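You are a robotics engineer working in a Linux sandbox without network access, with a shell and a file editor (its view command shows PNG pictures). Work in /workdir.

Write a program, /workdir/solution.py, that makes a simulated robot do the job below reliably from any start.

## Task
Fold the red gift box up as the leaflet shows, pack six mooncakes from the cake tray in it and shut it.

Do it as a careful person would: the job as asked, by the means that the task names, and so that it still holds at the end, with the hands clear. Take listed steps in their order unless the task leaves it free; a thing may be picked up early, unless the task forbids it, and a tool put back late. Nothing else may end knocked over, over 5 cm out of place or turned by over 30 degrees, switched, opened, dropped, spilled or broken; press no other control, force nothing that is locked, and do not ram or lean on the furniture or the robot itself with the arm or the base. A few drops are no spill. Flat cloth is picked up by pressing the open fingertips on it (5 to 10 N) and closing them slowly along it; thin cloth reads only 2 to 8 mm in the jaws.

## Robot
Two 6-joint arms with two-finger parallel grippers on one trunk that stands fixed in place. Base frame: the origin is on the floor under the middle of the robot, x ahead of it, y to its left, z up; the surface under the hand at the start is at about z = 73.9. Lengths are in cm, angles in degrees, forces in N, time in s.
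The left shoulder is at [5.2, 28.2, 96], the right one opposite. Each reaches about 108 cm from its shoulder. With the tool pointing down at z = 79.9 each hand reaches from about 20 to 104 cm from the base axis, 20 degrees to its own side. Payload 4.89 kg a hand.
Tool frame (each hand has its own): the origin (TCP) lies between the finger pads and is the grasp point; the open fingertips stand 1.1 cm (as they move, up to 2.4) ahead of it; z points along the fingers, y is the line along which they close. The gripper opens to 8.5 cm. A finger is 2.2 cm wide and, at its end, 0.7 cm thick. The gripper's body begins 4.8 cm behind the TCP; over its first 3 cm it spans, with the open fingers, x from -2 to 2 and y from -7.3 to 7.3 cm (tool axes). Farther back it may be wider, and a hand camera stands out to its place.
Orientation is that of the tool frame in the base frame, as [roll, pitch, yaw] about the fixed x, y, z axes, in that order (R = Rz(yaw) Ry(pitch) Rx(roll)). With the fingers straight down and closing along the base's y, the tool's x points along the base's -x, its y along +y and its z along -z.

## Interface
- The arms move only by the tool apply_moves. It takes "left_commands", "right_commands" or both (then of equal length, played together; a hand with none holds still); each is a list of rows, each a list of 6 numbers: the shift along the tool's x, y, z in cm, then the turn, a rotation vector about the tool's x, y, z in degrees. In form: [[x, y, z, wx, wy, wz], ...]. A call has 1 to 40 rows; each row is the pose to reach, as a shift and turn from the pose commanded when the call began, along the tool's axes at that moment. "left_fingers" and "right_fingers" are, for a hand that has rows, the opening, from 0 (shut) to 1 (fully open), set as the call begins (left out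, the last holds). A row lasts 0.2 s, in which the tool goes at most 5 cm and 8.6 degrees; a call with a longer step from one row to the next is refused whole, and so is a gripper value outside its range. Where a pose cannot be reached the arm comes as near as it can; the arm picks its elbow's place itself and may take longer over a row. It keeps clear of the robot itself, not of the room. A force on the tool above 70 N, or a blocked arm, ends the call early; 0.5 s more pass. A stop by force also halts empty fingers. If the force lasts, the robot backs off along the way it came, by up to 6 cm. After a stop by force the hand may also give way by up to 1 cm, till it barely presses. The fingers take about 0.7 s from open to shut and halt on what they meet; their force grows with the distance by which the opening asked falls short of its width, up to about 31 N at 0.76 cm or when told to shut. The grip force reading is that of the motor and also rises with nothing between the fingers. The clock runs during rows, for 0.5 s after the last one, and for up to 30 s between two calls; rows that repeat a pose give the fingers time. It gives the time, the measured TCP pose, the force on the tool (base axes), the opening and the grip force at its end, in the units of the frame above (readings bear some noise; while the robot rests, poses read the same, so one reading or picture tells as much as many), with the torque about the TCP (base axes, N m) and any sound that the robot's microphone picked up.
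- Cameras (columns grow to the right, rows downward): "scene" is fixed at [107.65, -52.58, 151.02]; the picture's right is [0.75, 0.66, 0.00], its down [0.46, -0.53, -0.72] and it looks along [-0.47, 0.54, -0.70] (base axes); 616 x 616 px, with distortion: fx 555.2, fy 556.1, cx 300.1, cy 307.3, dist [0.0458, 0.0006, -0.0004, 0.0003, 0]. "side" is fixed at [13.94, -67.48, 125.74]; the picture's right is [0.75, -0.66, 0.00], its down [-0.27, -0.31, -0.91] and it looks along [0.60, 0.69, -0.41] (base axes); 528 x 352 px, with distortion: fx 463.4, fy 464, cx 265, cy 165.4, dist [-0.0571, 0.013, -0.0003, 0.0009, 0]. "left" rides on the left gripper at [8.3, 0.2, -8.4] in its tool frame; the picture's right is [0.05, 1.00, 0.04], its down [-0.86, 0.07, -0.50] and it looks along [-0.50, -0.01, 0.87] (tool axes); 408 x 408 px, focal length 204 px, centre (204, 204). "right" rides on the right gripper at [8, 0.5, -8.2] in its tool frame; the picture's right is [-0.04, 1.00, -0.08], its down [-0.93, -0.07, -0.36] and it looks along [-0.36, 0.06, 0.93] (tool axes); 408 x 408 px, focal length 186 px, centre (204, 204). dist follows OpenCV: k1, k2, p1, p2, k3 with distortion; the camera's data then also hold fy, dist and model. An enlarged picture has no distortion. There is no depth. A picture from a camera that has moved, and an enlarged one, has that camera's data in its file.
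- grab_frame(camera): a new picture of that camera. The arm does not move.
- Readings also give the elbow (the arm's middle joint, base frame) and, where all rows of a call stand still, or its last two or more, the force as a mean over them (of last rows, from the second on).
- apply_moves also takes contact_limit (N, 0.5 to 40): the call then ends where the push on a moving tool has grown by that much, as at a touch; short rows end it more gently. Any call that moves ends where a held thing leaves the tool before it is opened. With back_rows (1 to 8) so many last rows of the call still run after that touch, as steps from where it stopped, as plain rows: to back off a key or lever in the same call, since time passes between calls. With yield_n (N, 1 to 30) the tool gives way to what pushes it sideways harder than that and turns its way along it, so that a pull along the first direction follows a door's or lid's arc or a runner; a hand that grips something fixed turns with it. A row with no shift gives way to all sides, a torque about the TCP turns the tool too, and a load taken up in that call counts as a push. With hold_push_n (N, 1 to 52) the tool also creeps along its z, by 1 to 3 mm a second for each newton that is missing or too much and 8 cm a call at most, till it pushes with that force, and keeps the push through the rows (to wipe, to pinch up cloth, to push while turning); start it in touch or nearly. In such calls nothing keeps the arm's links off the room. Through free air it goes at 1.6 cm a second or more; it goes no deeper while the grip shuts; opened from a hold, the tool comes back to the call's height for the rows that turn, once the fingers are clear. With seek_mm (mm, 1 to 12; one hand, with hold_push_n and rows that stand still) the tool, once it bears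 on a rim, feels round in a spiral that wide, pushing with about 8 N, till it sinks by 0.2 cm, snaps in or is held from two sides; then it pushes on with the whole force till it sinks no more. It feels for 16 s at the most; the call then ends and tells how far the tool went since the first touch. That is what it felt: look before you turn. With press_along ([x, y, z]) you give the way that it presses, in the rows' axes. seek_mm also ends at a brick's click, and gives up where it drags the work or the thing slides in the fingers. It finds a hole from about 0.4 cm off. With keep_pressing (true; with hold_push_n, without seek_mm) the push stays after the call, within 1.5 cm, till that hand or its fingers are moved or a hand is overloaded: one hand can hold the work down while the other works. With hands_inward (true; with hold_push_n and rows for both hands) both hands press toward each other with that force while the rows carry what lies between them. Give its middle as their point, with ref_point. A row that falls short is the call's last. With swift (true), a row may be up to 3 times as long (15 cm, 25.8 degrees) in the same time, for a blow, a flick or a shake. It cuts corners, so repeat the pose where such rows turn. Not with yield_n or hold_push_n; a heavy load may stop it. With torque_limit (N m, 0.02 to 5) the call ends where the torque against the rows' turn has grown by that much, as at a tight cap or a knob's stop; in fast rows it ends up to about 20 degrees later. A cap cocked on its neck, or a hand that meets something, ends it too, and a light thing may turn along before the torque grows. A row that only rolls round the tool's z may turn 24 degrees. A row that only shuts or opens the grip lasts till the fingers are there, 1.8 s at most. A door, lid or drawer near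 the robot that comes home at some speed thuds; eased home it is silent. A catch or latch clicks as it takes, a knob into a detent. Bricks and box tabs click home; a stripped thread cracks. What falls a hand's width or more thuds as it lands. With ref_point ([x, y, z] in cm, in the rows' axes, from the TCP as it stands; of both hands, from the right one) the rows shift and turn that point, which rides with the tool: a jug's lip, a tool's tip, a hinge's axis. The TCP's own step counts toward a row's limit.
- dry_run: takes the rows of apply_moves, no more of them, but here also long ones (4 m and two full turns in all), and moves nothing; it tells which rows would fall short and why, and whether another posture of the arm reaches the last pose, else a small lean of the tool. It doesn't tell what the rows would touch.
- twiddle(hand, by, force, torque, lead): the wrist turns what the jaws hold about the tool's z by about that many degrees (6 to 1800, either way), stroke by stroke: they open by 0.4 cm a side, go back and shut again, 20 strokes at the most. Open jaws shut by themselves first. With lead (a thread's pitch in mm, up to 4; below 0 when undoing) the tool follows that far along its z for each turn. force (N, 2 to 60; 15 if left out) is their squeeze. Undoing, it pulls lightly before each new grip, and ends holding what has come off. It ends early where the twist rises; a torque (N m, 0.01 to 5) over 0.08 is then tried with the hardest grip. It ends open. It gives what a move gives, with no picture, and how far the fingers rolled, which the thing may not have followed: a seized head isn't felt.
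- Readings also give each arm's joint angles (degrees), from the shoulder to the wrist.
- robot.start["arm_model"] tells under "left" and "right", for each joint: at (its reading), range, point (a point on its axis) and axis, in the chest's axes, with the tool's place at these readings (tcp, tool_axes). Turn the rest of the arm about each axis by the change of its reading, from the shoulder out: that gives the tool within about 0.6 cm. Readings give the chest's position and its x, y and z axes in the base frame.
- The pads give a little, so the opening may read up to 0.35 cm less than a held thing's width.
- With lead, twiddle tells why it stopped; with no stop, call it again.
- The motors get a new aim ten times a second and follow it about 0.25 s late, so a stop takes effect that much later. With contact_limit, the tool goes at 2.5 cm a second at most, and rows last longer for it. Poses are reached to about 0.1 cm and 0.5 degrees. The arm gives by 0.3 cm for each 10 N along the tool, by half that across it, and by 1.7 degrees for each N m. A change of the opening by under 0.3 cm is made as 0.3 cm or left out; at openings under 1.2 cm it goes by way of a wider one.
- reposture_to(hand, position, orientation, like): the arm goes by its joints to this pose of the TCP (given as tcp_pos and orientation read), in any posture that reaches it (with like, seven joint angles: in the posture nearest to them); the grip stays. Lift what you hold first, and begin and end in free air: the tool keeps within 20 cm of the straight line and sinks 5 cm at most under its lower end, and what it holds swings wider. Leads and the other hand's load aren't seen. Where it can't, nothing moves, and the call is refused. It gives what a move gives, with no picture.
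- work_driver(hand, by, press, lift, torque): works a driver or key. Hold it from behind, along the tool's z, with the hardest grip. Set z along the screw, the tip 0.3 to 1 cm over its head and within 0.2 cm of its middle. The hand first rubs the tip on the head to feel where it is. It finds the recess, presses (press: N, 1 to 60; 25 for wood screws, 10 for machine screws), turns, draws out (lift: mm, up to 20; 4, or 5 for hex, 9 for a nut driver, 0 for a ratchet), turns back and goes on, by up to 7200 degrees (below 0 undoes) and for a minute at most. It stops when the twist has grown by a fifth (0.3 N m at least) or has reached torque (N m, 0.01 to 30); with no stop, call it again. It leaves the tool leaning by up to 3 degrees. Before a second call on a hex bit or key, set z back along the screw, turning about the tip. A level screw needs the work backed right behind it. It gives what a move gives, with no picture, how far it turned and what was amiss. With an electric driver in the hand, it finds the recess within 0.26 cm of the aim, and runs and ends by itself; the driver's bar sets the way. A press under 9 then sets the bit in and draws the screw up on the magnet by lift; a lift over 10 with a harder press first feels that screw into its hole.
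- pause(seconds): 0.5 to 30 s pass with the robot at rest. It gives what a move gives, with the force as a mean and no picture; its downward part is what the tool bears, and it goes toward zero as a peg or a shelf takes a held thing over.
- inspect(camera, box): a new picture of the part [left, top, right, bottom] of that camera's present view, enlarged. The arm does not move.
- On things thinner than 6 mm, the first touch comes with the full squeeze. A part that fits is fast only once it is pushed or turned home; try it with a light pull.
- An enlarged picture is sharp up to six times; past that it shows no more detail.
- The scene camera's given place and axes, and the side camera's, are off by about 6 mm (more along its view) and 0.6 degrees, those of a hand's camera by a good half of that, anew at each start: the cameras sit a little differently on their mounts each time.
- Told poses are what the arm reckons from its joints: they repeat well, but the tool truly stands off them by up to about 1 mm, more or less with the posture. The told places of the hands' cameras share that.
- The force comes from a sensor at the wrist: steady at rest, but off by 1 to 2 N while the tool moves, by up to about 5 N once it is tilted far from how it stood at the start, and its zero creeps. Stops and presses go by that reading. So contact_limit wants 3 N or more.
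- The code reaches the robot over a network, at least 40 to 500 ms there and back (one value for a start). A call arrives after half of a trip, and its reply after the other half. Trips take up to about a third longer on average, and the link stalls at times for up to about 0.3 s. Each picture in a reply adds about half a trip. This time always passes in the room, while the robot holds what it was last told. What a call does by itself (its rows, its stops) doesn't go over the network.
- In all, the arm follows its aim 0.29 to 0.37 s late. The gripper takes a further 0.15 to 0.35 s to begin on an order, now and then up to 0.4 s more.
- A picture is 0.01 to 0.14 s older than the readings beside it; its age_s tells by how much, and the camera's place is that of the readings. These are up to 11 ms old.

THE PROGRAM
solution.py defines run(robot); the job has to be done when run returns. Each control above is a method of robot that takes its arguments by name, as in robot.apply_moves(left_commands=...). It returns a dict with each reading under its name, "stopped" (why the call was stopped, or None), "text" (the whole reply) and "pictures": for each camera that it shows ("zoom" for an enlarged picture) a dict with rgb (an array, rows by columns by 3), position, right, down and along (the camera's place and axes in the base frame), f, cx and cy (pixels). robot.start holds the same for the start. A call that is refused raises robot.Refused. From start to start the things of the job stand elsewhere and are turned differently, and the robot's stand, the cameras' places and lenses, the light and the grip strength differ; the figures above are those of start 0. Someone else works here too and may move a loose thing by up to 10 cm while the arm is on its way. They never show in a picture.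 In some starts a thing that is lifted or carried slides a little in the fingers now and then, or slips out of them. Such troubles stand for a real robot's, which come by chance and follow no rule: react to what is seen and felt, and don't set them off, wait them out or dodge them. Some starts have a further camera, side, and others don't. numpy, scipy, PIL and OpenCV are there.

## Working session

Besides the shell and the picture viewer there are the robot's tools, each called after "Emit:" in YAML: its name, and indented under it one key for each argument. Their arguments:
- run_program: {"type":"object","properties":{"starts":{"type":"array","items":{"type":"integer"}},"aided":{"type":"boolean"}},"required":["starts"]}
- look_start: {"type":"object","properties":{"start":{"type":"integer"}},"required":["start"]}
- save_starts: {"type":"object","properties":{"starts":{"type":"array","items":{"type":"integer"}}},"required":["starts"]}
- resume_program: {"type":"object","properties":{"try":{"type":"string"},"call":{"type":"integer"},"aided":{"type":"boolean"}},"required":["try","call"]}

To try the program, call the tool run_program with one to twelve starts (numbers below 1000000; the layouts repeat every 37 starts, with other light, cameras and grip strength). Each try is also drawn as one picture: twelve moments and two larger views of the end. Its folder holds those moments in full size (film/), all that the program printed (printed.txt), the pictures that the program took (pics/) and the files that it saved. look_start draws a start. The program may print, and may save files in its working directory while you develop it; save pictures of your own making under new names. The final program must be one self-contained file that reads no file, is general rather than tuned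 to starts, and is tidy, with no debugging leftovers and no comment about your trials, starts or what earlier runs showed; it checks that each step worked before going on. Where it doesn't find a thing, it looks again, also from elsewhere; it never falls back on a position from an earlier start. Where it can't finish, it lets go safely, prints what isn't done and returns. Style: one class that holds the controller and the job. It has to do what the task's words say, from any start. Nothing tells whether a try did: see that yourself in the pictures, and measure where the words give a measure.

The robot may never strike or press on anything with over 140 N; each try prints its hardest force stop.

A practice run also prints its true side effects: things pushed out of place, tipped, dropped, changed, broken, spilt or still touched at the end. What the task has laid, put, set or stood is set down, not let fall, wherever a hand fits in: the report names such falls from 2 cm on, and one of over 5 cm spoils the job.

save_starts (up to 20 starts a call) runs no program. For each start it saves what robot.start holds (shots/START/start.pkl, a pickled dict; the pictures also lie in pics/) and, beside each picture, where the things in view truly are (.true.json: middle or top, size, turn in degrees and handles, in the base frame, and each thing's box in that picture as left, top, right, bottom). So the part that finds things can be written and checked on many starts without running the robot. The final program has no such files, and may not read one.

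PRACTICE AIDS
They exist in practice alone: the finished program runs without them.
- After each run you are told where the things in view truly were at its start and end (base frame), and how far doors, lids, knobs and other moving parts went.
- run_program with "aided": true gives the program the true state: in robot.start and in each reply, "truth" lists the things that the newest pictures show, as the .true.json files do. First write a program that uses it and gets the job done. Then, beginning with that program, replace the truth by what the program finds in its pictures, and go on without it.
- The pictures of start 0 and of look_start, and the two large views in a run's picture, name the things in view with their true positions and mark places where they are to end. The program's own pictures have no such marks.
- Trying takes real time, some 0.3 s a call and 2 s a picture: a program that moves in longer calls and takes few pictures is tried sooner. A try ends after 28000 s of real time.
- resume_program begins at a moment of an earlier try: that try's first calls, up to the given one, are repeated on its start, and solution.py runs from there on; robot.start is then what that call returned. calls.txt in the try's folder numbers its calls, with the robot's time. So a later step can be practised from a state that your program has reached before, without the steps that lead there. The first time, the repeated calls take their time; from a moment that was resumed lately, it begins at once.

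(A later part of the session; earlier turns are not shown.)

View /workdir/v/m.png

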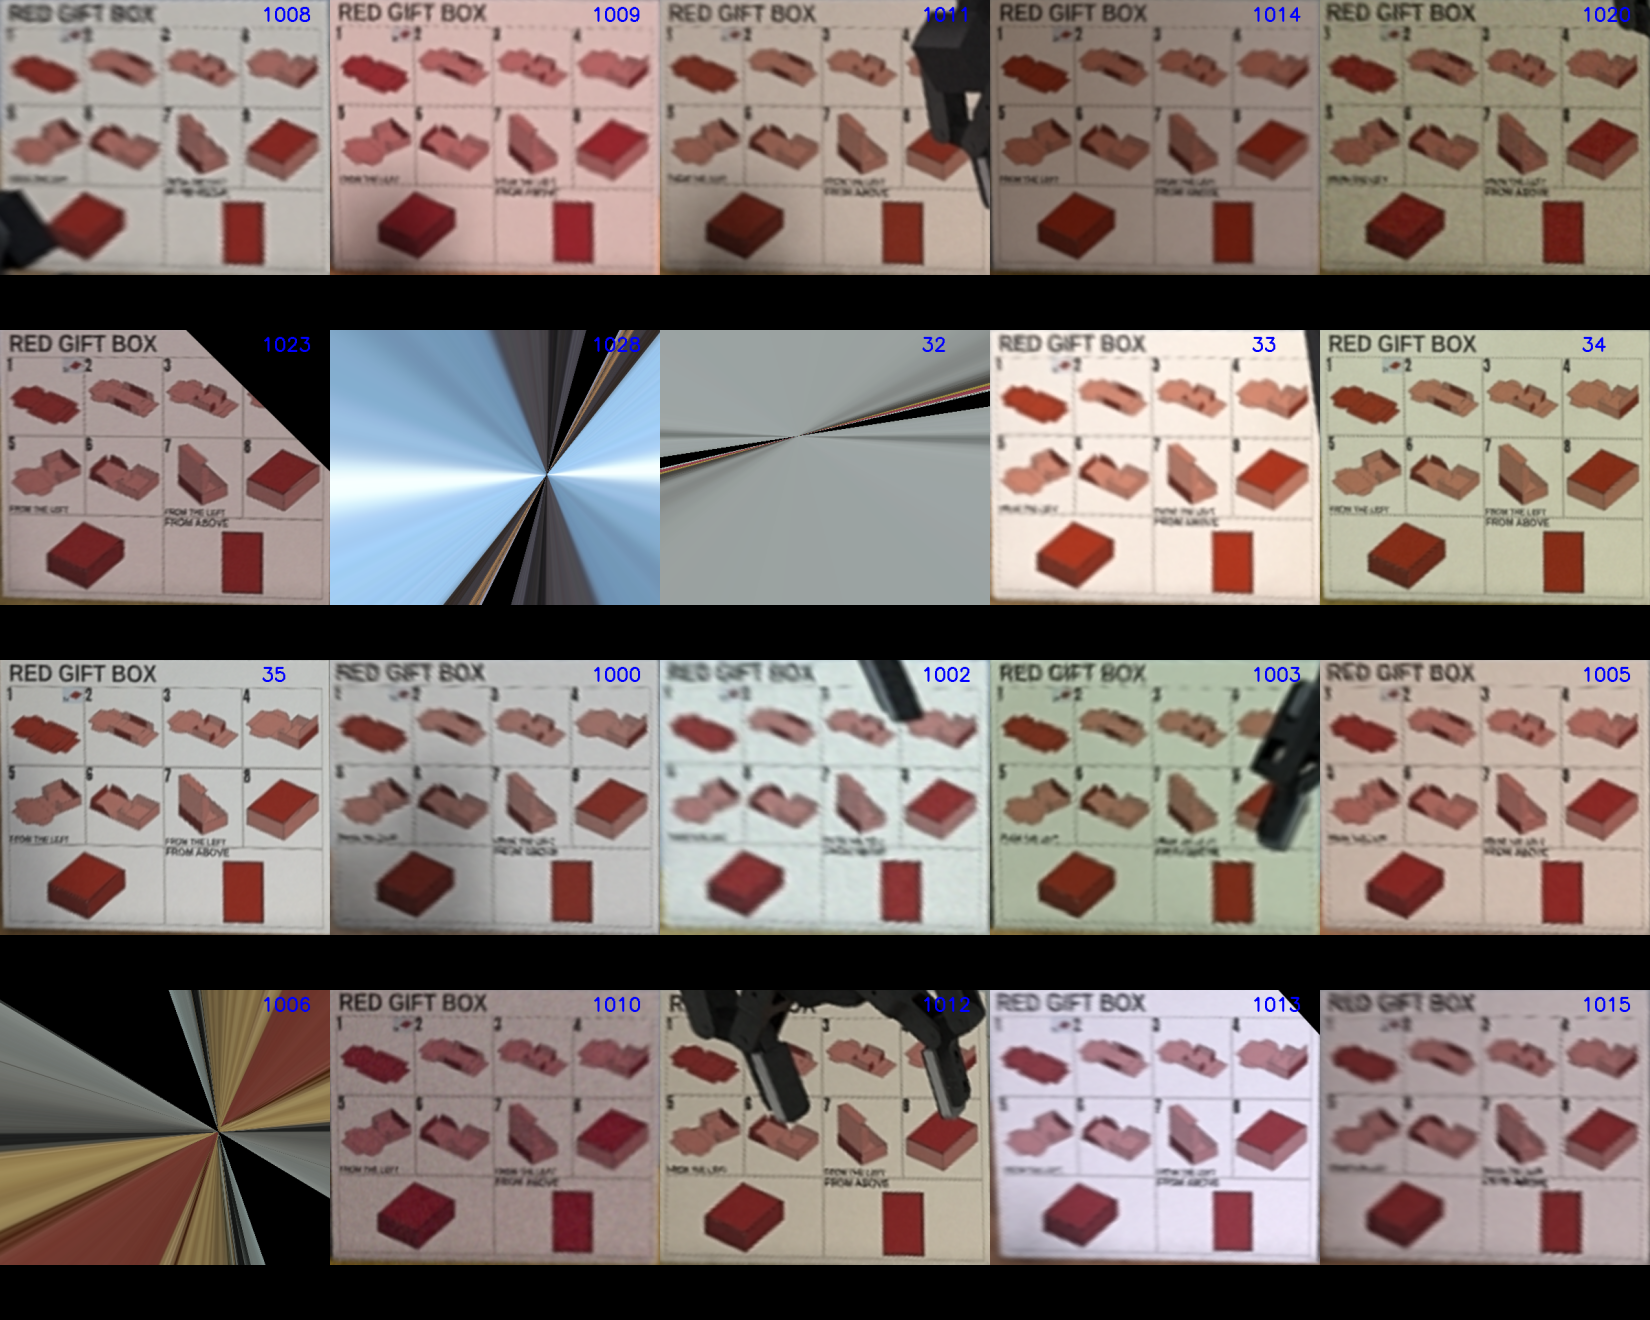

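Emit:
run_program:
  starts: [1001,1004,1007,1017,1018,1019,1021,1022,1024,1027,1029,1030]

```text
start 1001: the program ran to its end; ended at 852 s after 489 calls; force stops 0; side effects: none; picture: runs/055_start1001/film.png
truly, at the start (base frame, cm): red gift box middle [84.1, 27.7, 74.5], turned 30.0 degrees; mooncake middle [86.5, 0.1, 76.1], turned 180.0 degrees; red gift box inside top [84.1, 27.8, 74.6], turned 30.0 degrees; mooncake middle [90.5, -5.2, 76.1], turned 9.0 degrees; mooncake middle [75.0, -10.5, 76.1], turned 158.0 degrees; mooncake middle [84.8, -8.2, 76.1], turned 117.0 degrees; mooncake middle [81.2, -3.9, 76.1], turned -179.0 degrees; mooncake middle [80.7, -13.9, 76.1], turned 73.0 degrees; red gift box left back ear middle [68.7, 30.0, 74.5], turned to 0.0 degrees (shut 90.0, open 0.0); red gift box left side middle [73.6, 21.6, 74.5], turned to 0.0 degrees (shut 90.0, open 0.0); red gift box left lid wing middle [64.5, 39.0, 74.5], turned to 0.0 degrees (shut 90.0, open 0.0); cake tray middle [82.3, -7.3, 74.9], turned -49.0 degrees; red gift box left front ear middle [78.6, 13.0, 74.5], turned to -0.0 degrees (shut 90.0, open 0.0); red gift box back wall middle [79.2, 36.2, 74.5], turned to -0.0 degrees (shut 90.0, open 0.0); red gift box lid middle [74.4, 44.4, 74.5], turned to 0.0 degrees (shut 90.0, open 0.0)
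truly, at the end (base frame, cm): red gift box middle [72.7, 17.7, 74.5], turned 19.0 degrees; mooncake middle [76.8, 22.6, 75.9], turned 14.0 degrees; red gift box inside top [72.6, 17.8, 74.6], turned 19.0 degrees; mooncake middle [78.7, 17.3, 75.9], turned -176.0 degrees; mooncake middle [71.8, 20.5, 75.9], turned 156.0 degrees; mooncake middle [73.6, 15.3, 75.9], turned 162.0 degrees; mooncake middle [66.6, 18.7, 75.9], turned 121.0 degrees; mooncake middle [68.5, 13.5, 75.9], turned 77.0 degrees; red gift box left back ear middle [63.9, 22.0, 77.2], turned to 91.5 degrees (shut 90.0, open 0.0); red gift box back wall middle [70.3, 24.6, 77.2], turned to 89.0 degrees (shut 90.0, open 0.0); red gift box right back ear middle [76.9, 26.6, 77.2], turned to 90.3 degrees (shut 90.0, open 0.0); red gift box left lid wing middle [63.9, 14.8, 77.8], turned to 91.0 degrees (shut 90.0, open 0.0); red gift box lid middle [72.5, 18.1, 79.8], turned to 90.6 degrees (shut 90.0, open 0.0); red gift box left side middle [63.6, 14.6, 77.2], turned to 89.2 degrees (shut 90.0, open 0.0); cake tray middle [82.3, -7.2, 74.9], turned -49.0 degrees; red gift box left front ear middle [68.6, 8.9, 77.2], turned to 89.6 degrees (shut 90.0, open 0.0)
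truly, parts that move: red gift box left back ear turns from 90 (shut) to 0 (open) degrees: 0 at the start, -44.6 to 170 on the way, 91.5 at the end; red gift box left side turns from 90 (shut) to 0 (open) degrees: 0 at the start, 0 to 156 on the way, 89.2 at the end; red gift box left lid wing turns from 90 (shut) to 0 (open) degrees: 0 at the start, -0.1 to 172 on the way, 91 at the end; red gift box left front ear turns from 90 (shut) to 0 (open) degrees: -0 at the start, -44.2 to 171.2 on the way, 89.6 at the end; red gift box back wall turns from 90 (shut) to 0 (open) degrees: -0 at the start, -0.1 to 90.5 on the way, 89 at the end; red gift box lid turns from 90 (shut) to 0 (open) degrees: 0 at the start, -0.6 to 90.6 on the way, 90.6 at the end; red gift box front wall turns from 90 (shut) to 0 (open) degrees: -0 at the start, -0 to 90.6 on the way, 89.5 at the end; red gift box right side turns from 90 (shut) to 0 (open) degrees: 0 at the start, 0 to 154.1 on the way, 89.1 at the end
The box is folded, packed with six mooncakes and shut.

start 1004: the program ran to its end; ended at 864 s after 527 calls; force stops 0; side effects: none; picture: runs/055_start1004/film.png
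truly, at the start (base frame, cm): red gift box middle [80.3, 32.7, 73.5], turned 56.0 degrees; mooncake middle [80.0, -4.1, 75.1], turned -104.0 degrees; red gift box inside top [80.2, 32.8, 73.6], turned 56.0 degrees; mooncake middle [95.8, -7.9, 75.1], turned -27.0 degrees; mooncake middle [89.4, -9.4, 75.1], turned 49.0 degrees; mooncake middle [83.0, -9.5, 75.1], turned 160.0 degrees; mooncake middle [94.0, -1.7, 75.1], turned 123.0 degrees; mooncake middle [87.9, -2.3, 75.1], turned -134.0 degrees; red gift box left back ear middle [65.4, 28.0, 73.5], turned to 0.0 degrees (shut 90.0, open 0.0); red gift box left side middle [73.5, 22.6, 73.5], turned to 0.0 degrees (shut 90.0, open 0.0); red gift box back wall middle [72.1, 38.2, 73.5], turned to -0.0 degrees (shut 90.0, open 0.0); red gift box left lid wing middle [57.7, 34.3, 73.5], turned to 0.0 degrees (shut 90.0, open 0.0); red gift box lid middle [64.3, 43.4, 73.5], turned to -0.0 degrees (shut 90.0, open 0.0); red gift box left front ear middle [81.8, 17.1, 73.5], turned to -0.0 degrees (shut 90.0, open 0.0); red gift box front wall middle [88.5, 27.3, 73.5], turned to -0.0 degrees (shut 90.0, open 0.0); red gift box wall top middle [90.8, 25.7, 73.5], turned to -0.0 degrees (shut 90.0, open 0.0)
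truly, at the end (base frame, cm): red gift box middle [77.9, 12.5, 73.5], turned 16.0 degrees; mooncake middle [82.3, 16.4, 74.9], turned -176.0 degrees; red gift box inside top [77.9, 12.6, 73.6], turned 16.0 degrees; mooncake middle [84.3, 11.2, 74.9], turned -26.0 degrees; mooncake middle [77.2, 15.0, 74.9], turned -103.0 degrees; mooncake middle [78.7, 9.8, 74.9], turned -133.0 degrees; mooncake middle [72.1, 13.4, 74.9], turned 162.0 degrees; mooncake middle [73.6, 8.3, 74.9], turned 49.0 degrees; red gift box left back ear middle [69.5, 17.2, 76.1], turned to 91.6 degrees (shut 90.0, open 0.0); red gift box back wall middle [75.9, 19.5, 76.1], turned to 87.8 degrees (shut 90.0, open 0.0); red gift box right back ear middle [82.6, 21.0, 76.1], turned to 91.6 degrees (shut 90.0, open 0.0); red gift box left front ear middle [73.4, 3.9, 76.1], turned to 89.6 degrees (shut 90.0, open 0.0); red gift box left lid wing middle [69.0, 10.0, 77.0], turned to 90.6 degrees (shut 90.0, open 0.0); red gift box left side middle [68.7, 9.8, 76.1], turned to 89.6 degrees (shut 90.0, open 0.0); red gift box lid middle [77.8, 13.0, 79.0], turned to 90.3 degrees (shut 90.0, open 0.0); red gift box wall top middle [79.9, 5.7, 78.7], turned to 92.4 degrees (shut 90.0, open 0.0)
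truly, parts that move: red gift box left back ear turns from 90 (shut) to 0 (open) degrees: 0 at the start, -50.1 to 172 on the way, 91.6 at the end; red gift box left side turns from 90 (shut) to 0 (open) degrees: 0 at the start, -0.2 to 157.4 on the way, 89.6 at the end; red gift box back wall turns from 90 (shut) to 0 (open) degrees: -0 at the start, -0.6 to 90.5 on the way, 87.8 at the end; red gift box left lid wing turns from 90 (shut) to 0 (open) degrees: 0 at the start, -0.1 to 172 on the way, 90.6 at the end; red gift box lid turns from 90 (shut) to 0 (open) degrees: -0 at the start, -0.2 to 90.3 on the way, 90.3 at the end; red gift box left front ear turns from 90 (shut) to 0 (open) degrees: -0 at the start, -50.1 to 171 on the way, 89.6 at the end; red gift box front wall turns from 90 (shut) to 0 (open) degrees: -0 at the start, -0 to 90.5 on the way, 89.5 at the end; red gift box wall top turns from 90 (shut) to 0 (open) degrees: -0 at the start, -0 to 102.3 on the way, 92.4 at the end
The box is folded, packed with six mooncakes and shut.

start 1007: the program ran to its end; ended at 1082 s after 521 calls; force stops 0; side effects: none; picture: runs/055_start1007/film.png
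truly, at the start (base frame, cm): red gift box middle [66.8, 36.0, 73.8], turned 38.0 degrees; mooncake middle [74.1, 3.1, 75.4], turned 17.0 degrees; red gift box inside top [66.8, 36.1, 73.9], turned 38.0 degrees; mooncake middle [70.8, -5.1, 75.4], turned 92.0 degrees; mooncake middle [66.9, 7.2, 75.4], turned 125.0 degrees; mooncake middle [77.7, -5.4, 75.4], turned 113.0 degrees; mooncake middle [73.2, 11.0, 75.4], turned -46.0 degrees; mooncake middle [67.9, 0.6, 75.4], turned 102.0 degrees; red gift box left back ear middle [51.2, 36.2, 73.8], turned to 0.0 degrees (shut 90.0, open 0.0); red gift box left side middle [57.2, 28.5, 73.8], turned to 0.0 degrees (shut 90.0, open 0.0); red gift box back wall middle [60.8, 43.8, 73.8], turned to -0.0 degrees (shut 90.0, open 0.0); red gift box left lid wing middle [45.9, 44.6, 73.8], turned to 0.0 degrees (shut 90.0, open 0.0); red gift box lid middle [55.0, 51.2, 73.8], turned to -0.0 degrees (shut 90.0, open 0.0); red gift box left front ear middle [63.3, 20.7, 73.8], turned to -0.0 degrees (shut 90.0, open 0.0); red gift box front wall middle [72.9, 28.3, 73.8], turned to -0.0 degrees (shut 90.0, open 0.0); red gift box wall top middle [74.6, 26.0, 73.8], turned to -0.0 degrees (shut 90.0, open 0.0)
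truly, at the end (base frame, cm): red gift box middle [65.7, 25.6, 73.8], turned 28.0 degrees; mooncake middle [69.4, 30.4, 75.2], turned -32.0 degrees; red gift box inside top [65.6, 25.7, 73.9], turned 28.0 degrees; mooncake middle [72.0, 25.6, 75.2], turned 123.0 degrees; mooncake middle [64.7, 27.6, 75.2], turned 29.0 degrees; mooncake middle [67.2, 23.1, 75.2], turned 101.0 degrees; mooncake middle [59.8, 25.1, 75.2], turned 106.0 degrees; mooncake middle [62.5, 20.6, 75.2], turned 111.0 degrees; red gift box back wall middle [62.2, 32.0, 76.4], turned to 87.8 degrees (shut 90.0, open 0.0); red gift box left back ear middle [56.4, 28.4, 76.4], turned to 92.0 degrees (shut 90.0, open 0.0); red gift box right back ear middle [68.5, 34.9, 76.4], turned to 91.9 degrees (shut 90.0, open 0.0); red gift box lid middle [65.4, 26.1, 79.1], turned to 91.0 degrees (shut 90.0, open 0.0); red gift box left lid wing middle [57.5, 21.4, 77.1], turned to 92.4 degrees (shut 90.0, open 0.0); red gift box left side middle [57.2, 21.1, 76.4], turned to 89.7 degrees (shut 90.0, open 0.0); red gift box right lid wing middle [73.7, 30.1, 77.1], turned to 92.2 degrees (shut 90.0, open 0.0); red gift box right side middle [74.2, 30.2, 76.4], turned to 89.5 degrees (shut 90.0, open 0.0)
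truly, parts that move: red gift box left back ear turns from 90 (shut) to 0 (open) degrees: 0 at the start, -53.1 to 169.8 on the way, 92 at the end; red gift box left side turns from 90 (shut) to 0 (open) degrees: 0 at the start, 0 to 158.3 on the way, 89.7 at the end; red gift box back wall turns from 90 (shut) to 0 (open) degrees: -0 at the start, -1 to 90.5 on the way, 87.8 at the end; red gift box left lid wing turns from 90 (shut) to 0 (open) degrees: 0 at the start, 0 to 172 on the way, 92.4 at the end; red gift box lid turns from 90 (shut) to 0 (open) degrees: -0 at the start, -0.3 to 91 on the way, 91 at the end; red gift box left front ear turns from 90 (shut) to 0 (open) degrees: -0 at the start, -53.2 to 170.3 on the way, 89.6 at the end; red gift box front wall turns from 90 (shut) to 0 (open) degrees: -0 at the start, -0 to 90.5 on the way, 89.5 at the end; red gift box wall top turns from 90 (shut) to 0 (open) degrees: -0 at the start, -0 to 102.1 on the way, 91.3 at the end
The box is folded, packed with six mooncakes and shut.

start 1017: the program ran to its end; ended at 746 s after 441 calls; force stops 0; side effects: none; picture: runs/055_start1017/film.png
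truly, at the start (base frame, cm): red gift box middle [68.6, 0.8, 73.3], turned 12.0 degrees; mooncake middle [62.3, -26.9, 75.0], turned -153.0 degrees; red gift box inside top [68.5, 0.9, 73.4], turned 12.0 degrees; mooncake middle [58.4, -36.3, 75.0], turned -173.0 degrees; mooncake middle [65.2, -32.5, 75.0], turned -13.0 degrees; mooncake middle [70.1, -39.6, 75.0], turned 80.0 degrees; mooncake middle [54.7, -29.7, 75.0], turned -52.0 degrees; mooncake middle [63.0, -41.4, 75.0], turned -135.0 degrees; red gift box left side middle [56.6, -1.9, 73.3], turned to 0.0 degrees (shut 90.0, open 0.0); red gift box left back ear middle [54.6, 7.7, 73.3], turned to 0.0 degrees (shut 90.0, open 0.0); red gift box left front ear middle [58.8, -11.5, 73.3], turned to -0.0 degrees (shut 90.0, open 0.0); red gift box back wall middle [66.4, 10.4, 73.3], turned to -0.0 degrees (shut 90.0, open 0.0); red gift box left lid wing middle [53.3, 17.5, 73.3], turned to 0.0 degrees (shut 90.0, open 0.0); red gift box front wall middle [70.7, -8.8, 73.3], turned to -0.0 degrees (shut 90.0, open 0.0); red gift box wall top middle [71.3, -11.6, 73.3], turned to -0.0 degrees (shut 90.0, open 0.0); red gift box lid middle [64.4, 19.6, 73.3], turned to -0.0 degrees (shut 90.0, open 0.0)
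truly, at the end (base frame, cm): red gift box middle [68.6, 0.4, 73.3], turned 12.0 degrees; mooncake middle [73.4, 4.2, 74.8], turned -156.0 degrees; red gift box inside top [68.5, 0.5, 73.4], turned 12.0 degrees; mooncake middle [74.4, -1.1, 74.8], turned -16.0 degrees; mooncake middle [68.0, 3.0, 74.8], turned -56.0 degrees; mooncake middle [69.3, -2.2, 74.8], turned -179.0 degrees; mooncake middle [62.9, 2.0, 74.8], turned 77.0 degrees; mooncake middle [64.4, -3.3, 74.8], turned -138.0 degrees; cake tray middle [62.9, -33.8, 73.7], turned -148.0 degrees; red gift box left front ear middle [63.4, -7.8, 76.0], turned to 89.6 degrees (shut 90.0, open 0.0); red gift box left back ear middle [60.4, 5.7, 76.0], turned to 91.5 degrees (shut 90.0, open 0.0); red gift box back wall middle [67.0, 7.6, 76.0], turned to 87.8 degrees (shut 90.0, open 0.0); red gift box left lid wing middle [59.5, -1.4, 76.7], turned to 90.9 degrees (shut 90.0, open 0.0); red gift box left side middle [59.1, -1.6, 76.0], turned to 89.3 degrees (shut 90.0, open 0.0); red gift box wall top middle [70.0, -6.4, 78.6], turned to 89.7 degrees (shut 90.0, open 0.0); red gift box front wall middle [70.1, -6.7, 76.0], turned to 89.5 degrees (shut 90.0, open 0.0)
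truly, parts that move: red gift box left side turns from 90 (shut) to 0 (open) degrees: 0 at the start, 0 to 156.9 on the way, 89.3 at the end; red gift box left back ear turns from 90 (shut) to 0 (open) degrees: 0 at the start, -47.7 to 172 on the way, 91.5 at the end; red gift box left front ear turns from 90 (shut) to 0 (open) degrees: -0 at the start, -47.7 to 169.8 on the way, 89.6 at the end; red gift box back wall turns from 90 (shut) to 0 (open) degrees: -0 at the start, -0.1 to 90.5 on the way, 87.8 at the end; red gift box left lid wing turns from 90 (shut) to 0 (open) degrees: 0 at the start, 0 to 172 on the way, 90.9 at the end; red gift box front wall turns from 90 (shut) to 0 (open) degrees: -0 at the start, -0 to 90.5 on the way, 89.5 at the end; red gift box wall top turns from 90 (shut) to 0 (open) degrees: -0 at the start, -0 to 102.2 on the way, 89.7 at the end; red gift box lid turns from 90 (shut) to 0 (open) degrees: -0 at the start, -0.2 to 90.6 on the way, 90.6 at the end
The box is folded, packed with six mooncakes and shut.

start 1018: the program ran to its end; ended at 682 s after 431 calls; force stops 0; side effects: none; picture: runs/055_start1018/film.png
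truly, at the start (base frame, cm): red gift box middle [60.8, 37.5, 74.4], turned 19.0 degrees; mooncake middle [86.3, 9.8, 76.0], turned 66.0 degrees; red gift box inside top [60.7, 37.7, 74.5], turned 19.0 degrees; mooncake middle [76.1, 7.6, 76.0], turned -97.0 degrees; mooncake middle [80.3, 14.6, 76.0], turned -38.0 degrees; mooncake middle [80.9, 4.4, 76.0], turned -170.0 degrees; mooncake middle [76.0, 1.4, 76.0], turned 34.0 degrees; mooncake middle [70.6, 3.6, 76.0], turned -119.0 degrees; red gift box right side middle [72.3, 41.5, 74.4], turned to 0.0 degrees (shut 90.0, open 0.0); red gift box right back ear middle [69.1, 50.7, 74.4], turned to 0.0 degrees (shut 90.0, open 0.0); red gift box back wall middle [57.6, 46.8, 74.4], turned to -0.0 degrees (shut 90.0, open 0.0); red gift box front wall middle [64.0, 28.3, 74.4], turned to -0.0 degrees (shut 90.0, open 0.0); red gift box right front ear middle [75.5, 32.1, 74.4], turned to -0.0 degrees (shut 90.0, open 0.0); red gift box lid middle [54.5, 55.8, 74.4], turned to 0.0 degrees (shut 90.0, open 0.0); red gift box right lid wing middle [65.1, 59.8, 74.4], turned to 0.0 degrees (shut 90.0, open 0.0); red gift box wall top middle [64.9, 25.6, 74.4], turned to -0.0 degrees (shut 90.0, open 0.0)
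truly, at the end (base frame, cm): red gift box middle [61.4, 27.8, 74.4], turned 18.0 degrees; mooncake middle [65.8, 32.1, 75.8], turned -35.0 degrees; red gift box inside top [61.4, 27.9, 74.5], turned 18.0 degrees; mooncake middle [67.5, 27.2, 75.8], turned -93.0 degrees; mooncake middle [60.7, 30.6, 75.8], turned -85.0 degrees; mooncake middle [62.4, 25.5, 75.8], turned 22.0 degrees; mooncake middle [55.4, 28.8, 75.8], turned -166.0 degrees; mooncake middle [57.2, 23.6, 75.8], turned 69.0 degrees; red gift box left back ear middle [52.8, 32.3, 77.0], turned to 90.1 degrees (shut 90.0, open 0.0); red gift box back wall middle [59.1, 34.8, 77.0], turned to 87.6 degrees (shut 90.0, open 0.0); red gift box right back ear middle [65.8, 36.6, 77.0], turned to 90.0 degrees (shut 90.0, open 0.0); red gift box left lid wing middle [52.7, 25.0, 77.9], turned to 90.6 degrees (shut 90.0, open 0.0); red gift box lid middle [61.3, 28.4, 79.9], turned to 89.7 degrees (shut 90.0, open 0.0); red gift box left side middle [52.3, 24.8, 77.0], turned to 89.5 degrees (shut 90.0, open 0.0); red gift box right lid wing middle [70.2, 30.9, 77.9], turned to 90.4 degrees (shut 90.0, open 0.0); red gift box right side middle [70.6, 30.9, 77.0], turned to 89.1 degrees (shut 90.0, open 0.0)
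truly, parts that move: red gift box right side turns from 90 (shut) to 0 (open) degrees: 0 at the start, 0 to 155.5 on the way, 89.1 at the end; red gift box right back ear turns from 90 (shut) to 0 (open) degrees: 0 at the start, -42.2 to 171.7 on the way, 90 at the end; red gift box back wall turns from 90 (shut) to 0 (open) degrees: -0 at the start, -0.4 to 90.5 on the way, 87.6 at the end; red gift box front wall turns from 90 (shut) to 0 (open) degrees: -0 at the start, -0 to 90.5 on the way, 89.5 at the end; red gift box right front ear turns from 90 (shut) to 0 (open) degrees: -0 at the start, -42.3 to 169.4 on the way, 89.6 at the end; red gift box lid turns from 90 (shut) to 0 (open) degrees: 0 at the start, -0.3 to 89.7 on the way, 89.7 at the end; red gift box right lid wing turns from 90 (shut) to 0 (open) degrees: 0 at the start, 0 to 172 on the way, 90.4 at the end; red gift box wall top turns from 90 (shut) to 0 (open) degrees: -0 at the start, -0 to 88.5 on the way, 85 at the end
The box is folded, packed with six mooncakes and shut.

start 1019: the program ran to its end; ended at 799 s after 487 calls; force stops 0; side effects: none; picture: runs/055_start1019/film.png
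truly, at the start (base frame, cm): red gift box middle [76.9, 1.7, 74.0], turned 22.0 degrees; mooncake middle [79.1, -29.9, 75.6], turned 116.0 degrees; red gift box inside top [76.9, 1.9, 74.1], turned 22.0 degrees; mooncake middle [70.8, -25.9, 75.6], turned 148.0 degrees; mooncake middle [74.3, -37.7, 75.6], turned -86.0 degrees; mooncake middle [78.3, -23.5, 75.6], turned -95.0 degrees; mooncake middle [73.4, -31.5, 75.6], turned -98.0 degrees; mooncake middle [80.0, -35.9, 75.6], turned -179.0 degrees; red gift box left lid wing middle [59.1, 15.7, 74.0], turned to 0.0 degrees (shut 90.0, open 0.0); red gift box left back ear middle [62.0, 6.2, 74.0], turned to 0.0 degrees (shut 90.0, open 0.0); red gift box lid middle [69.7, 19.6, 74.0], turned to -0.0 degrees (shut 90.0, open 0.0); red gift box left side middle [65.6, -2.8, 74.0], turned to 0.0 degrees (shut 90.0, open 0.0); red gift box back wall middle [73.3, 10.8, 74.0], turned to -0.0 degrees (shut 90.0, open 0.0); red gift box lid flap middle [66.3, 28.0, 74.0], turned to 0.0 degrees (shut 90.0, open 0.0); red gift box left front ear middle [69.4, -12.0, 74.0], turned to -0.0 degrees (shut 90.0, open 0.0); red gift box right lid wing middle [80.0, 24.2, 74.0], turned to 0.0 degrees (shut 90.0, open 0.0)
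truly, at the end (base frame, cm): red gift box middle [71.1, 6.7, 74.0], turned 11.0 degrees; mooncake middle [75.9, 10.4, 75.4], turned -99.0 degrees; red gift box inside top [71.0, 6.8, 74.1], turned 11.0 degrees; mooncake middle [76.8, 5.2, 75.4], turned 143.0 degrees; mooncake middle [70.6, 9.3, 75.4], turned 112.0 degrees; mooncake middle [71.5, 4.1, 75.4], turned -101.0 degrees; mooncake middle [65.4, 8.3, 75.4], turned 176.0 degrees; mooncake middle [66.4, 3.1, 75.4], turned -90.0 degrees; cake tray middle [75.8, -30.6, 74.5], turned -168.0 degrees; red gift box left back ear middle [63.0, 12.3, 76.6], turned to 89.5 degrees (shut 90.0, open 0.0); red gift box left front ear middle [65.8, -1.4, 76.7], turned to 89.6 degrees (shut 90.0, open 0.0); red gift box back wall middle [69.6, 13.9, 76.7], turned to 87.4 degrees (shut 90.0, open 0.0); red gift box left lid wing middle [62.0, 5.0, 77.8], turned to 90.8 degrees (shut 90.0, open 0.0); red gift box wall top middle [72.4, -0.2, 79.2], turned to 92.3 degrees (shut 90.0, open 0.0); red gift box left side middle [61.6, 4.9, 76.7], turned to 89.5 degrees (shut 90.0, open 0.0); red gift box lid flap middle [72.3, 0.5, 78.1], turned to 90.8 degrees (shut 90.0, open 0.0)
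truly, parts that move: red gift box left lid wing turns from 90 (shut) to 0 (open) degrees: 0 at the start, 0 to 172 on the way, 90.8 at the end; red gift box left back ear turns from 90 (shut) to 0 (open) degrees: 0 at the start, -40.2 to 171.5 on the way, 89.5 at the end; red gift box lid turns from 90 (shut) to 0 (open) degrees: -0 at the start, -0.2 to 88.1 on the way, 88.1 at the end; red gift box left side turns from 90 (shut) to 0 (open) degrees: 0 at the start, 0 to 154.9 on the way, 89.5 at the end; red gift box back wall turns from 90 (shut) to 0 (open) degrees: -0 at the start, -0.2 to 90.5 on the way, 87.4 at the end; red gift box lid flap turns from 90 (shut) to 0 (open) degrees: 0 at the start, 0 to 160.2 on the way, 90.8 at the end; red gift box left front ear turns from 90 (shut) to 0 (open) degrees: -0 at the start, -40.2 to 169.7 on the way, 89.6 at the end; red gift box right lid wing turns from 90 (shut) to 0 (open) degrees: 0 at the start, 0 to 172 on the way, 90.9 at the end
The box is folded, packed with six mooncakes and shut.

start 1021: the program ran to its end; ended at 913 s after 444 calls; force stops 0; side effects: none; picture: runs/055_start1021/film.png
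truly, at the start (base frame, cm): red gift box middle [66.2, 22.6, 74.4], turned 13.0 degrees; mooncake middle [69.5, -8.2, 76.1], turned 137.0 degrees; red gift box inside top [66.2, 22.7, 74.5], turned 13.0 degrees; mooncake middle [71.6, -0.7, 76.1], turned 52.0 degrees; mooncake middle [79.6, -14.9, 76.1], turned -122.0 degrees; mooncake middle [78.5, -2.1, 76.1], turned 148.0 degrees; mooncake middle [70.9, -14.8, 76.1], turned 78.0 degrees; mooncake middle [77.7, -8.3, 76.1], turned -94.0 degrees; red gift box right side middle [78.1, 25.4, 74.4], turned to 0.0 degrees (shut 90.0, open 0.0); red gift box right back ear middle [75.8, 34.9, 74.4], turned to 0.0 degrees (shut 90.0, open 0.0); red gift box back wall middle [64.0, 32.2, 74.4], turned to -0.0 degrees (shut 90.0, open 0.0); red gift box right front ear middle [80.3, 15.8, 74.4], turned to -0.0 degrees (shut 90.0, open 0.0); red gift box front wall middle [68.4, 13.1, 74.4], turned to -0.0 degrees (shut 90.0, open 0.0); red gift box right lid wing middle [72.7, 44.3, 74.4], turned to 0.0 degrees (shut 90.0, open 0.0); red gift box lid middle [61.8, 41.4, 74.4], turned to 0.0 degrees (shut 90.0, open 0.0); red gift box wall top middle [69.1, 10.3, 74.4], turned to -0.0 degrees (shut 90.0, open 0.0)
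truly, at the end (base frame, cm): red gift box middle [62.5, 26.9, 74.4], turned 12.0 degrees; mooncake middle [67.2, 30.9, 75.9], turned 49.0 degrees; red gift box inside top [62.4, 27.0, 74.5], turned 12.0 degrees; mooncake middle [68.5, 25.3, 75.9], turned 145.0 degrees; mooncake middle [62.1, 29.6, 75.9], turned 133.0 degrees; mooncake middle [63.1, 24.3, 75.9], turned -98.0 degrees; mooncake middle [56.9, 28.3, 75.9], turned 75.0 degrees; mooncake middle [57.9, 23.2, 75.9], turned -125.0 degrees; red gift box left back ear middle [54.3, 32.2, 77.0], turned to 92.2 degrees (shut 90.0, open 0.0); red gift box back wall middle [60.9, 34.0, 77.1], turned to 87.8 degrees (shut 90.0, open 0.0); red gift box left lid wing middle [53.4, 25.1, 77.9], turned to 91.7 degrees (shut 90.0, open 0.0); red gift box right back ear middle [67.7, 35.0, 77.0], turned to 92.2 degrees (shut 90.0, open 0.0); red gift box left side middle [53.1, 24.9, 77.1], turned to 89.7 degrees (shut 90.0, open 0.0); red gift box lid middle [62.3, 27.4, 79.9], turned to 90.4 degrees (shut 90.0, open 0.0); cake tray middle [74.9, -8.9, 74.9], turned 5.0 degrees; red gift box right lid wing middle [71.4, 28.9, 77.9], turned to 91.9 degrees (shut 90.0, open 0.0)
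truly, parts that move: red gift box right side turns from 90 (shut) to 0 (open) degrees: 0 at the start, 0 to 155.3 on the way, 89.7 at the end; red gift box right back ear turns from 90 (shut) to 0 (open) degrees: 0 at the start, -41.7 to 170.8 on the way, 92.2 at the end; red gift box back wall turns from 90 (shut) to 0 (open) degrees: -0 at the start, -0.2 to 90.5 on the way, 87.8 at the end; red gift box right front ear turns from 90 (shut) to 0 (open) degrees: -0 at the start, -41.8 to 170 on the way, 89.6 at the end; red gift box front wall turns from 90 (shut) to 0 (open) degrees: -0 at the start, -0 to 90.5 on the way, 89.5 at the end; red gift box right lid wing turns from 90 (shut) to 0 (open) degrees: 0 at the start, 0 to 172 on the way, 91.9 at the end; red gift box lid turns from 90 (shut) to 0 (open) degrees: 0 at the start, -0.6 to 90.4 on the way, 90.4 at the end; red gift box wall top turns from 90 (shut) to 0 (open) degrees: -0 at the start, -0 to 101.6 on the way, 94.2 at the end
The box is folded, packed with six mooncakes and shut.

start 1022: the program ran to its end; ended at 856 s after 506 calls; force stops 0; side effects: none; picture: runs/055_start1022/film.png
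truly, at the start (base frame, cm): red gift box middle [73.9, 32.4, 74.8], turned -18.0 degrees; mooncake middle [69.9, -8.6, 76.5], turned 165.0 degrees; red gift box inside top [74.0, 32.6, 74.9], turned -18.0 degrees; mooncake middle [81.3, -3.0, 76.5], turned -75.0 degrees; mooncake middle [74.0, -12.9, 76.5], turned -9.0 degrees; mooncake middle [74.3, -2.6, 76.5], turned 102.0 degrees; mooncake middle [76.8, 2.8, 76.5], turned 178.0 degrees; mooncake middle [78.7, -8.6, 76.5], turned -116.0 degrees; red gift box left front ear middle [59.3, 26.7, 74.8], turned to -0.0 degrees (shut 90.0, open 0.0); red gift box wall top middle [70.1, 20.4, 74.8], turned to -0.0 degrees (shut 90.0, open 0.0); red gift box front wall middle [70.9, 23.1, 74.8], turned to -0.0 degrees (shut 90.0, open 0.0); red gift box inner wall middle [69.2, 17.7, 74.8], turned to -0.0 degrees (shut 90.0, open 0.0); red gift box left side middle [62.3, 36.1, 74.8], turned to 0.0 degrees (shut 90.0, open 0.0); red gift box left back ear middle [65.3, 45.4, 74.8], turned to 0.0 degrees (shut 90.0, open 0.0); red gift box right front ear middle [82.5, 19.3, 74.8], turned to -0.0 degrees (shut 90.0, open 0.0); red gift box back wall middle [76.9, 41.8, 74.8], turned to -0.0 degrees (shut 90.0, open 0.0)
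truly, at the end (base frame, cm): red gift box middle [65.6, 24.2, 74.8], turned 12.0 degrees; mooncake middle [70.3, 27.9, 76.3], turned 174.0 degrees; red gift box inside top [65.6, 24.3, 74.9], turned 12.0 degrees; mooncake middle [71.6, 22.5, 76.3], turned 99.0 degrees; mooncake middle [65.0, 26.7, 76.3], turned -78.0 degrees; mooncake middle [66.1, 21.5, 76.3], turned 162.0 degrees; mooncake middle [60.0, 25.7, 76.3], turned -119.0 degrees; mooncake middle [61.1, 20.4, 76.3], turned -12.0 degrees; red gift box left back ear middle [57.5, 29.6, 77.4], turned to 91.4 degrees (shut 90.0, open 0.0); red gift box back wall middle [64.1, 31.4, 77.4], turned to 87.7 degrees (shut 90.0, open 0.0); red gift box left lid wing middle [56.5, 22.5, 78.4], turned to 91.1 degrees (shut 90.0, open 0.0); red gift box right back ear middle [70.9, 32.4, 77.4], turned to 91.4 degrees (shut 90.0, open 0.0); red gift box left side middle [56.2, 22.3, 77.4], turned to 89.4 degrees (shut 90.0, open 0.0); red gift box lid middle [65.5, 24.8, 80.4], turned to 89.1 degrees (shut 90.0, open 0.0); cake tray middle [75.9, -5.2, 75.2], turned 140.0 degrees; red gift box right lid wing middle [74.6, 26.2, 78.4], turned to 91.0 degrees (shut 90.0, open 0.0)
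truly, parts that move: red gift box left front ear turns from 90 (shut) to 0 (open) degrees: -0 at the start, -48.6 to 170.2 on the way, 89.6 at the end; red gift box wall top turns from 90 (shut) to 0 (open) degrees: -0 at the start, -0 to 100.3 on the way, 91.7 at the end; red gift box front wall turns from 90 (shut) to 0 (open) degrees: -0 at the start, -0 to 90.5 on the way, 89.5 at the end; red gift box inner wall turns from 90 (shut) to 0 (open) degrees: -0 at the start, -0 to 96.7 on the way, 87.5 at the end; red gift box left side turns from 90 (shut) to 0 (open) degrees: 0 at the start, 0 to 157.1 on the way, 89.4 at the end; red gift box left back ear turns from 90 (shut) to 0 (open) degrees: 0 at the start, -48.6 to 170.5 on the way, 91.4 at the end; red gift box right front ear turns from 90 (shut) to 0 (open) degrees: -0 at the start, -36.9 to 172 on the way, 89.6 at the end; red gift box back wall turns from 90 (shut) to 0 (open) degrees: -0 at the start, -0.2 to 90.5 on the way, 87.7 at the end
The box is folded, packed with six mooncakes and shut.

start 1024: the program ran to its end; ended at 950 s after 497 calls; force stops 0; side effects: none; picture: runs/055_start1024/film.png
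truly, at the start (base frame, cm): red gift box middle [62.8, 25.2, 74.8], turned 17.0 degrees; mooncake middle [72.7, -14.1, 76.3], turned -62.0 degrees; red gift box inside top [62.8, 25.3, 74.9], turned 17.0 degrees; mooncake middle [68.6, -9.5, 76.3], turned 11.0 degrees; mooncake middle [79.1, -1.0, 76.3], turned -146.0 degrees; mooncake middle [82.9, -7.3, 76.3], turned 93.0 degrees; mooncake middle [72.6, -4.7, 76.3], turned -91.0 degrees; mooncake middle [77.1, -10.1, 76.3], turned 47.0 degrees; red gift box front wall middle [65.7, 15.8, 74.8], turned to -0.0 degrees (shut 90.0, open 0.0); red gift box back wall middle [60.0, 34.6, 74.8], turned to -0.0 degrees (shut 90.0, open 0.0); red gift box wall top middle [66.6, 13.1, 74.8], turned to -0.0 degrees (shut 90.0, open 0.0); red gift box left side middle [51.2, 21.6, 74.8], turned to 0.0 degrees (shut 90.0, open 0.0); red gift box right side middle [74.5, 28.8, 74.8], turned to 0.0 degrees (shut 90.0, open 0.0); red gift box inner wall middle [67.4, 10.4, 74.8], turned to -0.0 degrees (shut 90.0, open 0.0); red gift box left front ear middle [54.1, 12.2, 74.8], turned to -0.0 degrees (shut 90.0, open 0.0); red gift box right front ear middle [77.4, 19.3, 74.8], turned to -0.0 degrees (shut 90.0, open 0.0)
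truly, at the end (base frame, cm): red gift box middle [60.8, 25.5, 74.8], turned 17.0 degrees; mooncake middle [65.3, 29.7, 76.1], turned -143.0 degrees; red gift box inside top [60.8, 25.6, 74.9], turned 17.0 degrees; mooncake middle [66.9, 24.6, 76.1], turned -103.0 degrees; mooncake middle [60.0, 27.9, 76.1], turned -1.0 degrees; mooncake middle [61.6, 22.9, 76.1], turned 34.0 degrees; mooncake middle [54.9, 26.3, 76.1], turned 96.0 degrees; mooncake middle [56.5, 21.3, 76.1], turned -60.0 degrees; red gift box left back ear middle [52.2, 30.0, 77.4], turned to 91.1 degrees (shut 90.0, open 0.0); red gift box back wall middle [58.6, 32.4, 77.4], turned to 87.7 degrees (shut 90.0, open 0.0); red gift box right back ear middle [65.3, 34.1, 77.4], turned to 91.1 degrees (shut 90.0, open 0.0); red gift box left lid wing middle [52.0, 22.8, 78.3], turned to 91.6 degrees (shut 90.0, open 0.0); red gift box lid middle [60.7, 26.0, 80.3], turned to 89.8 degrees (shut 90.0, open 0.0); red gift box left side middle [51.6, 22.6, 77.4], turned to 89.5 degrees (shut 90.0, open 0.0); red gift box right lid wing middle [69.6, 28.3, 78.3], turned to 91.4 degrees (shut 90.0, open 0.0); cake tray middle [75.8, -8.2, 75.2], turned -53.0 degrees
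truly, parts that move: red gift box front wall turns from 90 (shut) to 0 (open) degrees: -0 at the start, -0 to 90.5 on the way, 89.5 at the end; red gift box back wall turns from 90 (shut) to 0 (open) degrees: -0 at the start, -0.2 to 90.5 on the way, 87.7 at the end; red gift box wall top turns from 90 (shut) to 0 (open) degrees: -0 at the start, -0 to 102.2 on the way, 91.8 at the end; red gift box left side turns from 90 (shut) to 0 (open) degrees: 0 at the start, 0 to 157.4 on the way, 89.5 at the end; red gift box right side turns from 90 (shut) to 0 (open) degrees: 0 at the start, 0 to 155.3 on the way, 89.5 at the end; red gift box inner wall turns from 90 (shut) to 0 (open) degrees: -0 at the start, -0 to 106.7 on the way, 87.4 at the end; red gift box left front ear turns from 90 (shut) to 0 (open) degrees: -0 at the start, -49.5 to 171.3 on the way, 89.6 at the end; red gift box right front ear turns from 90 (shut) to 0 (open) degrees: -0 at the start, -41.3 to 172 on the way, 89.6 at the end
The box is folded, packed with six mooncakes and shut.

start 1027: the program ran to its end; ended at 496 s after 302 calls; force stops 0; side effects: none; picture: runs/055_start1027/film.png
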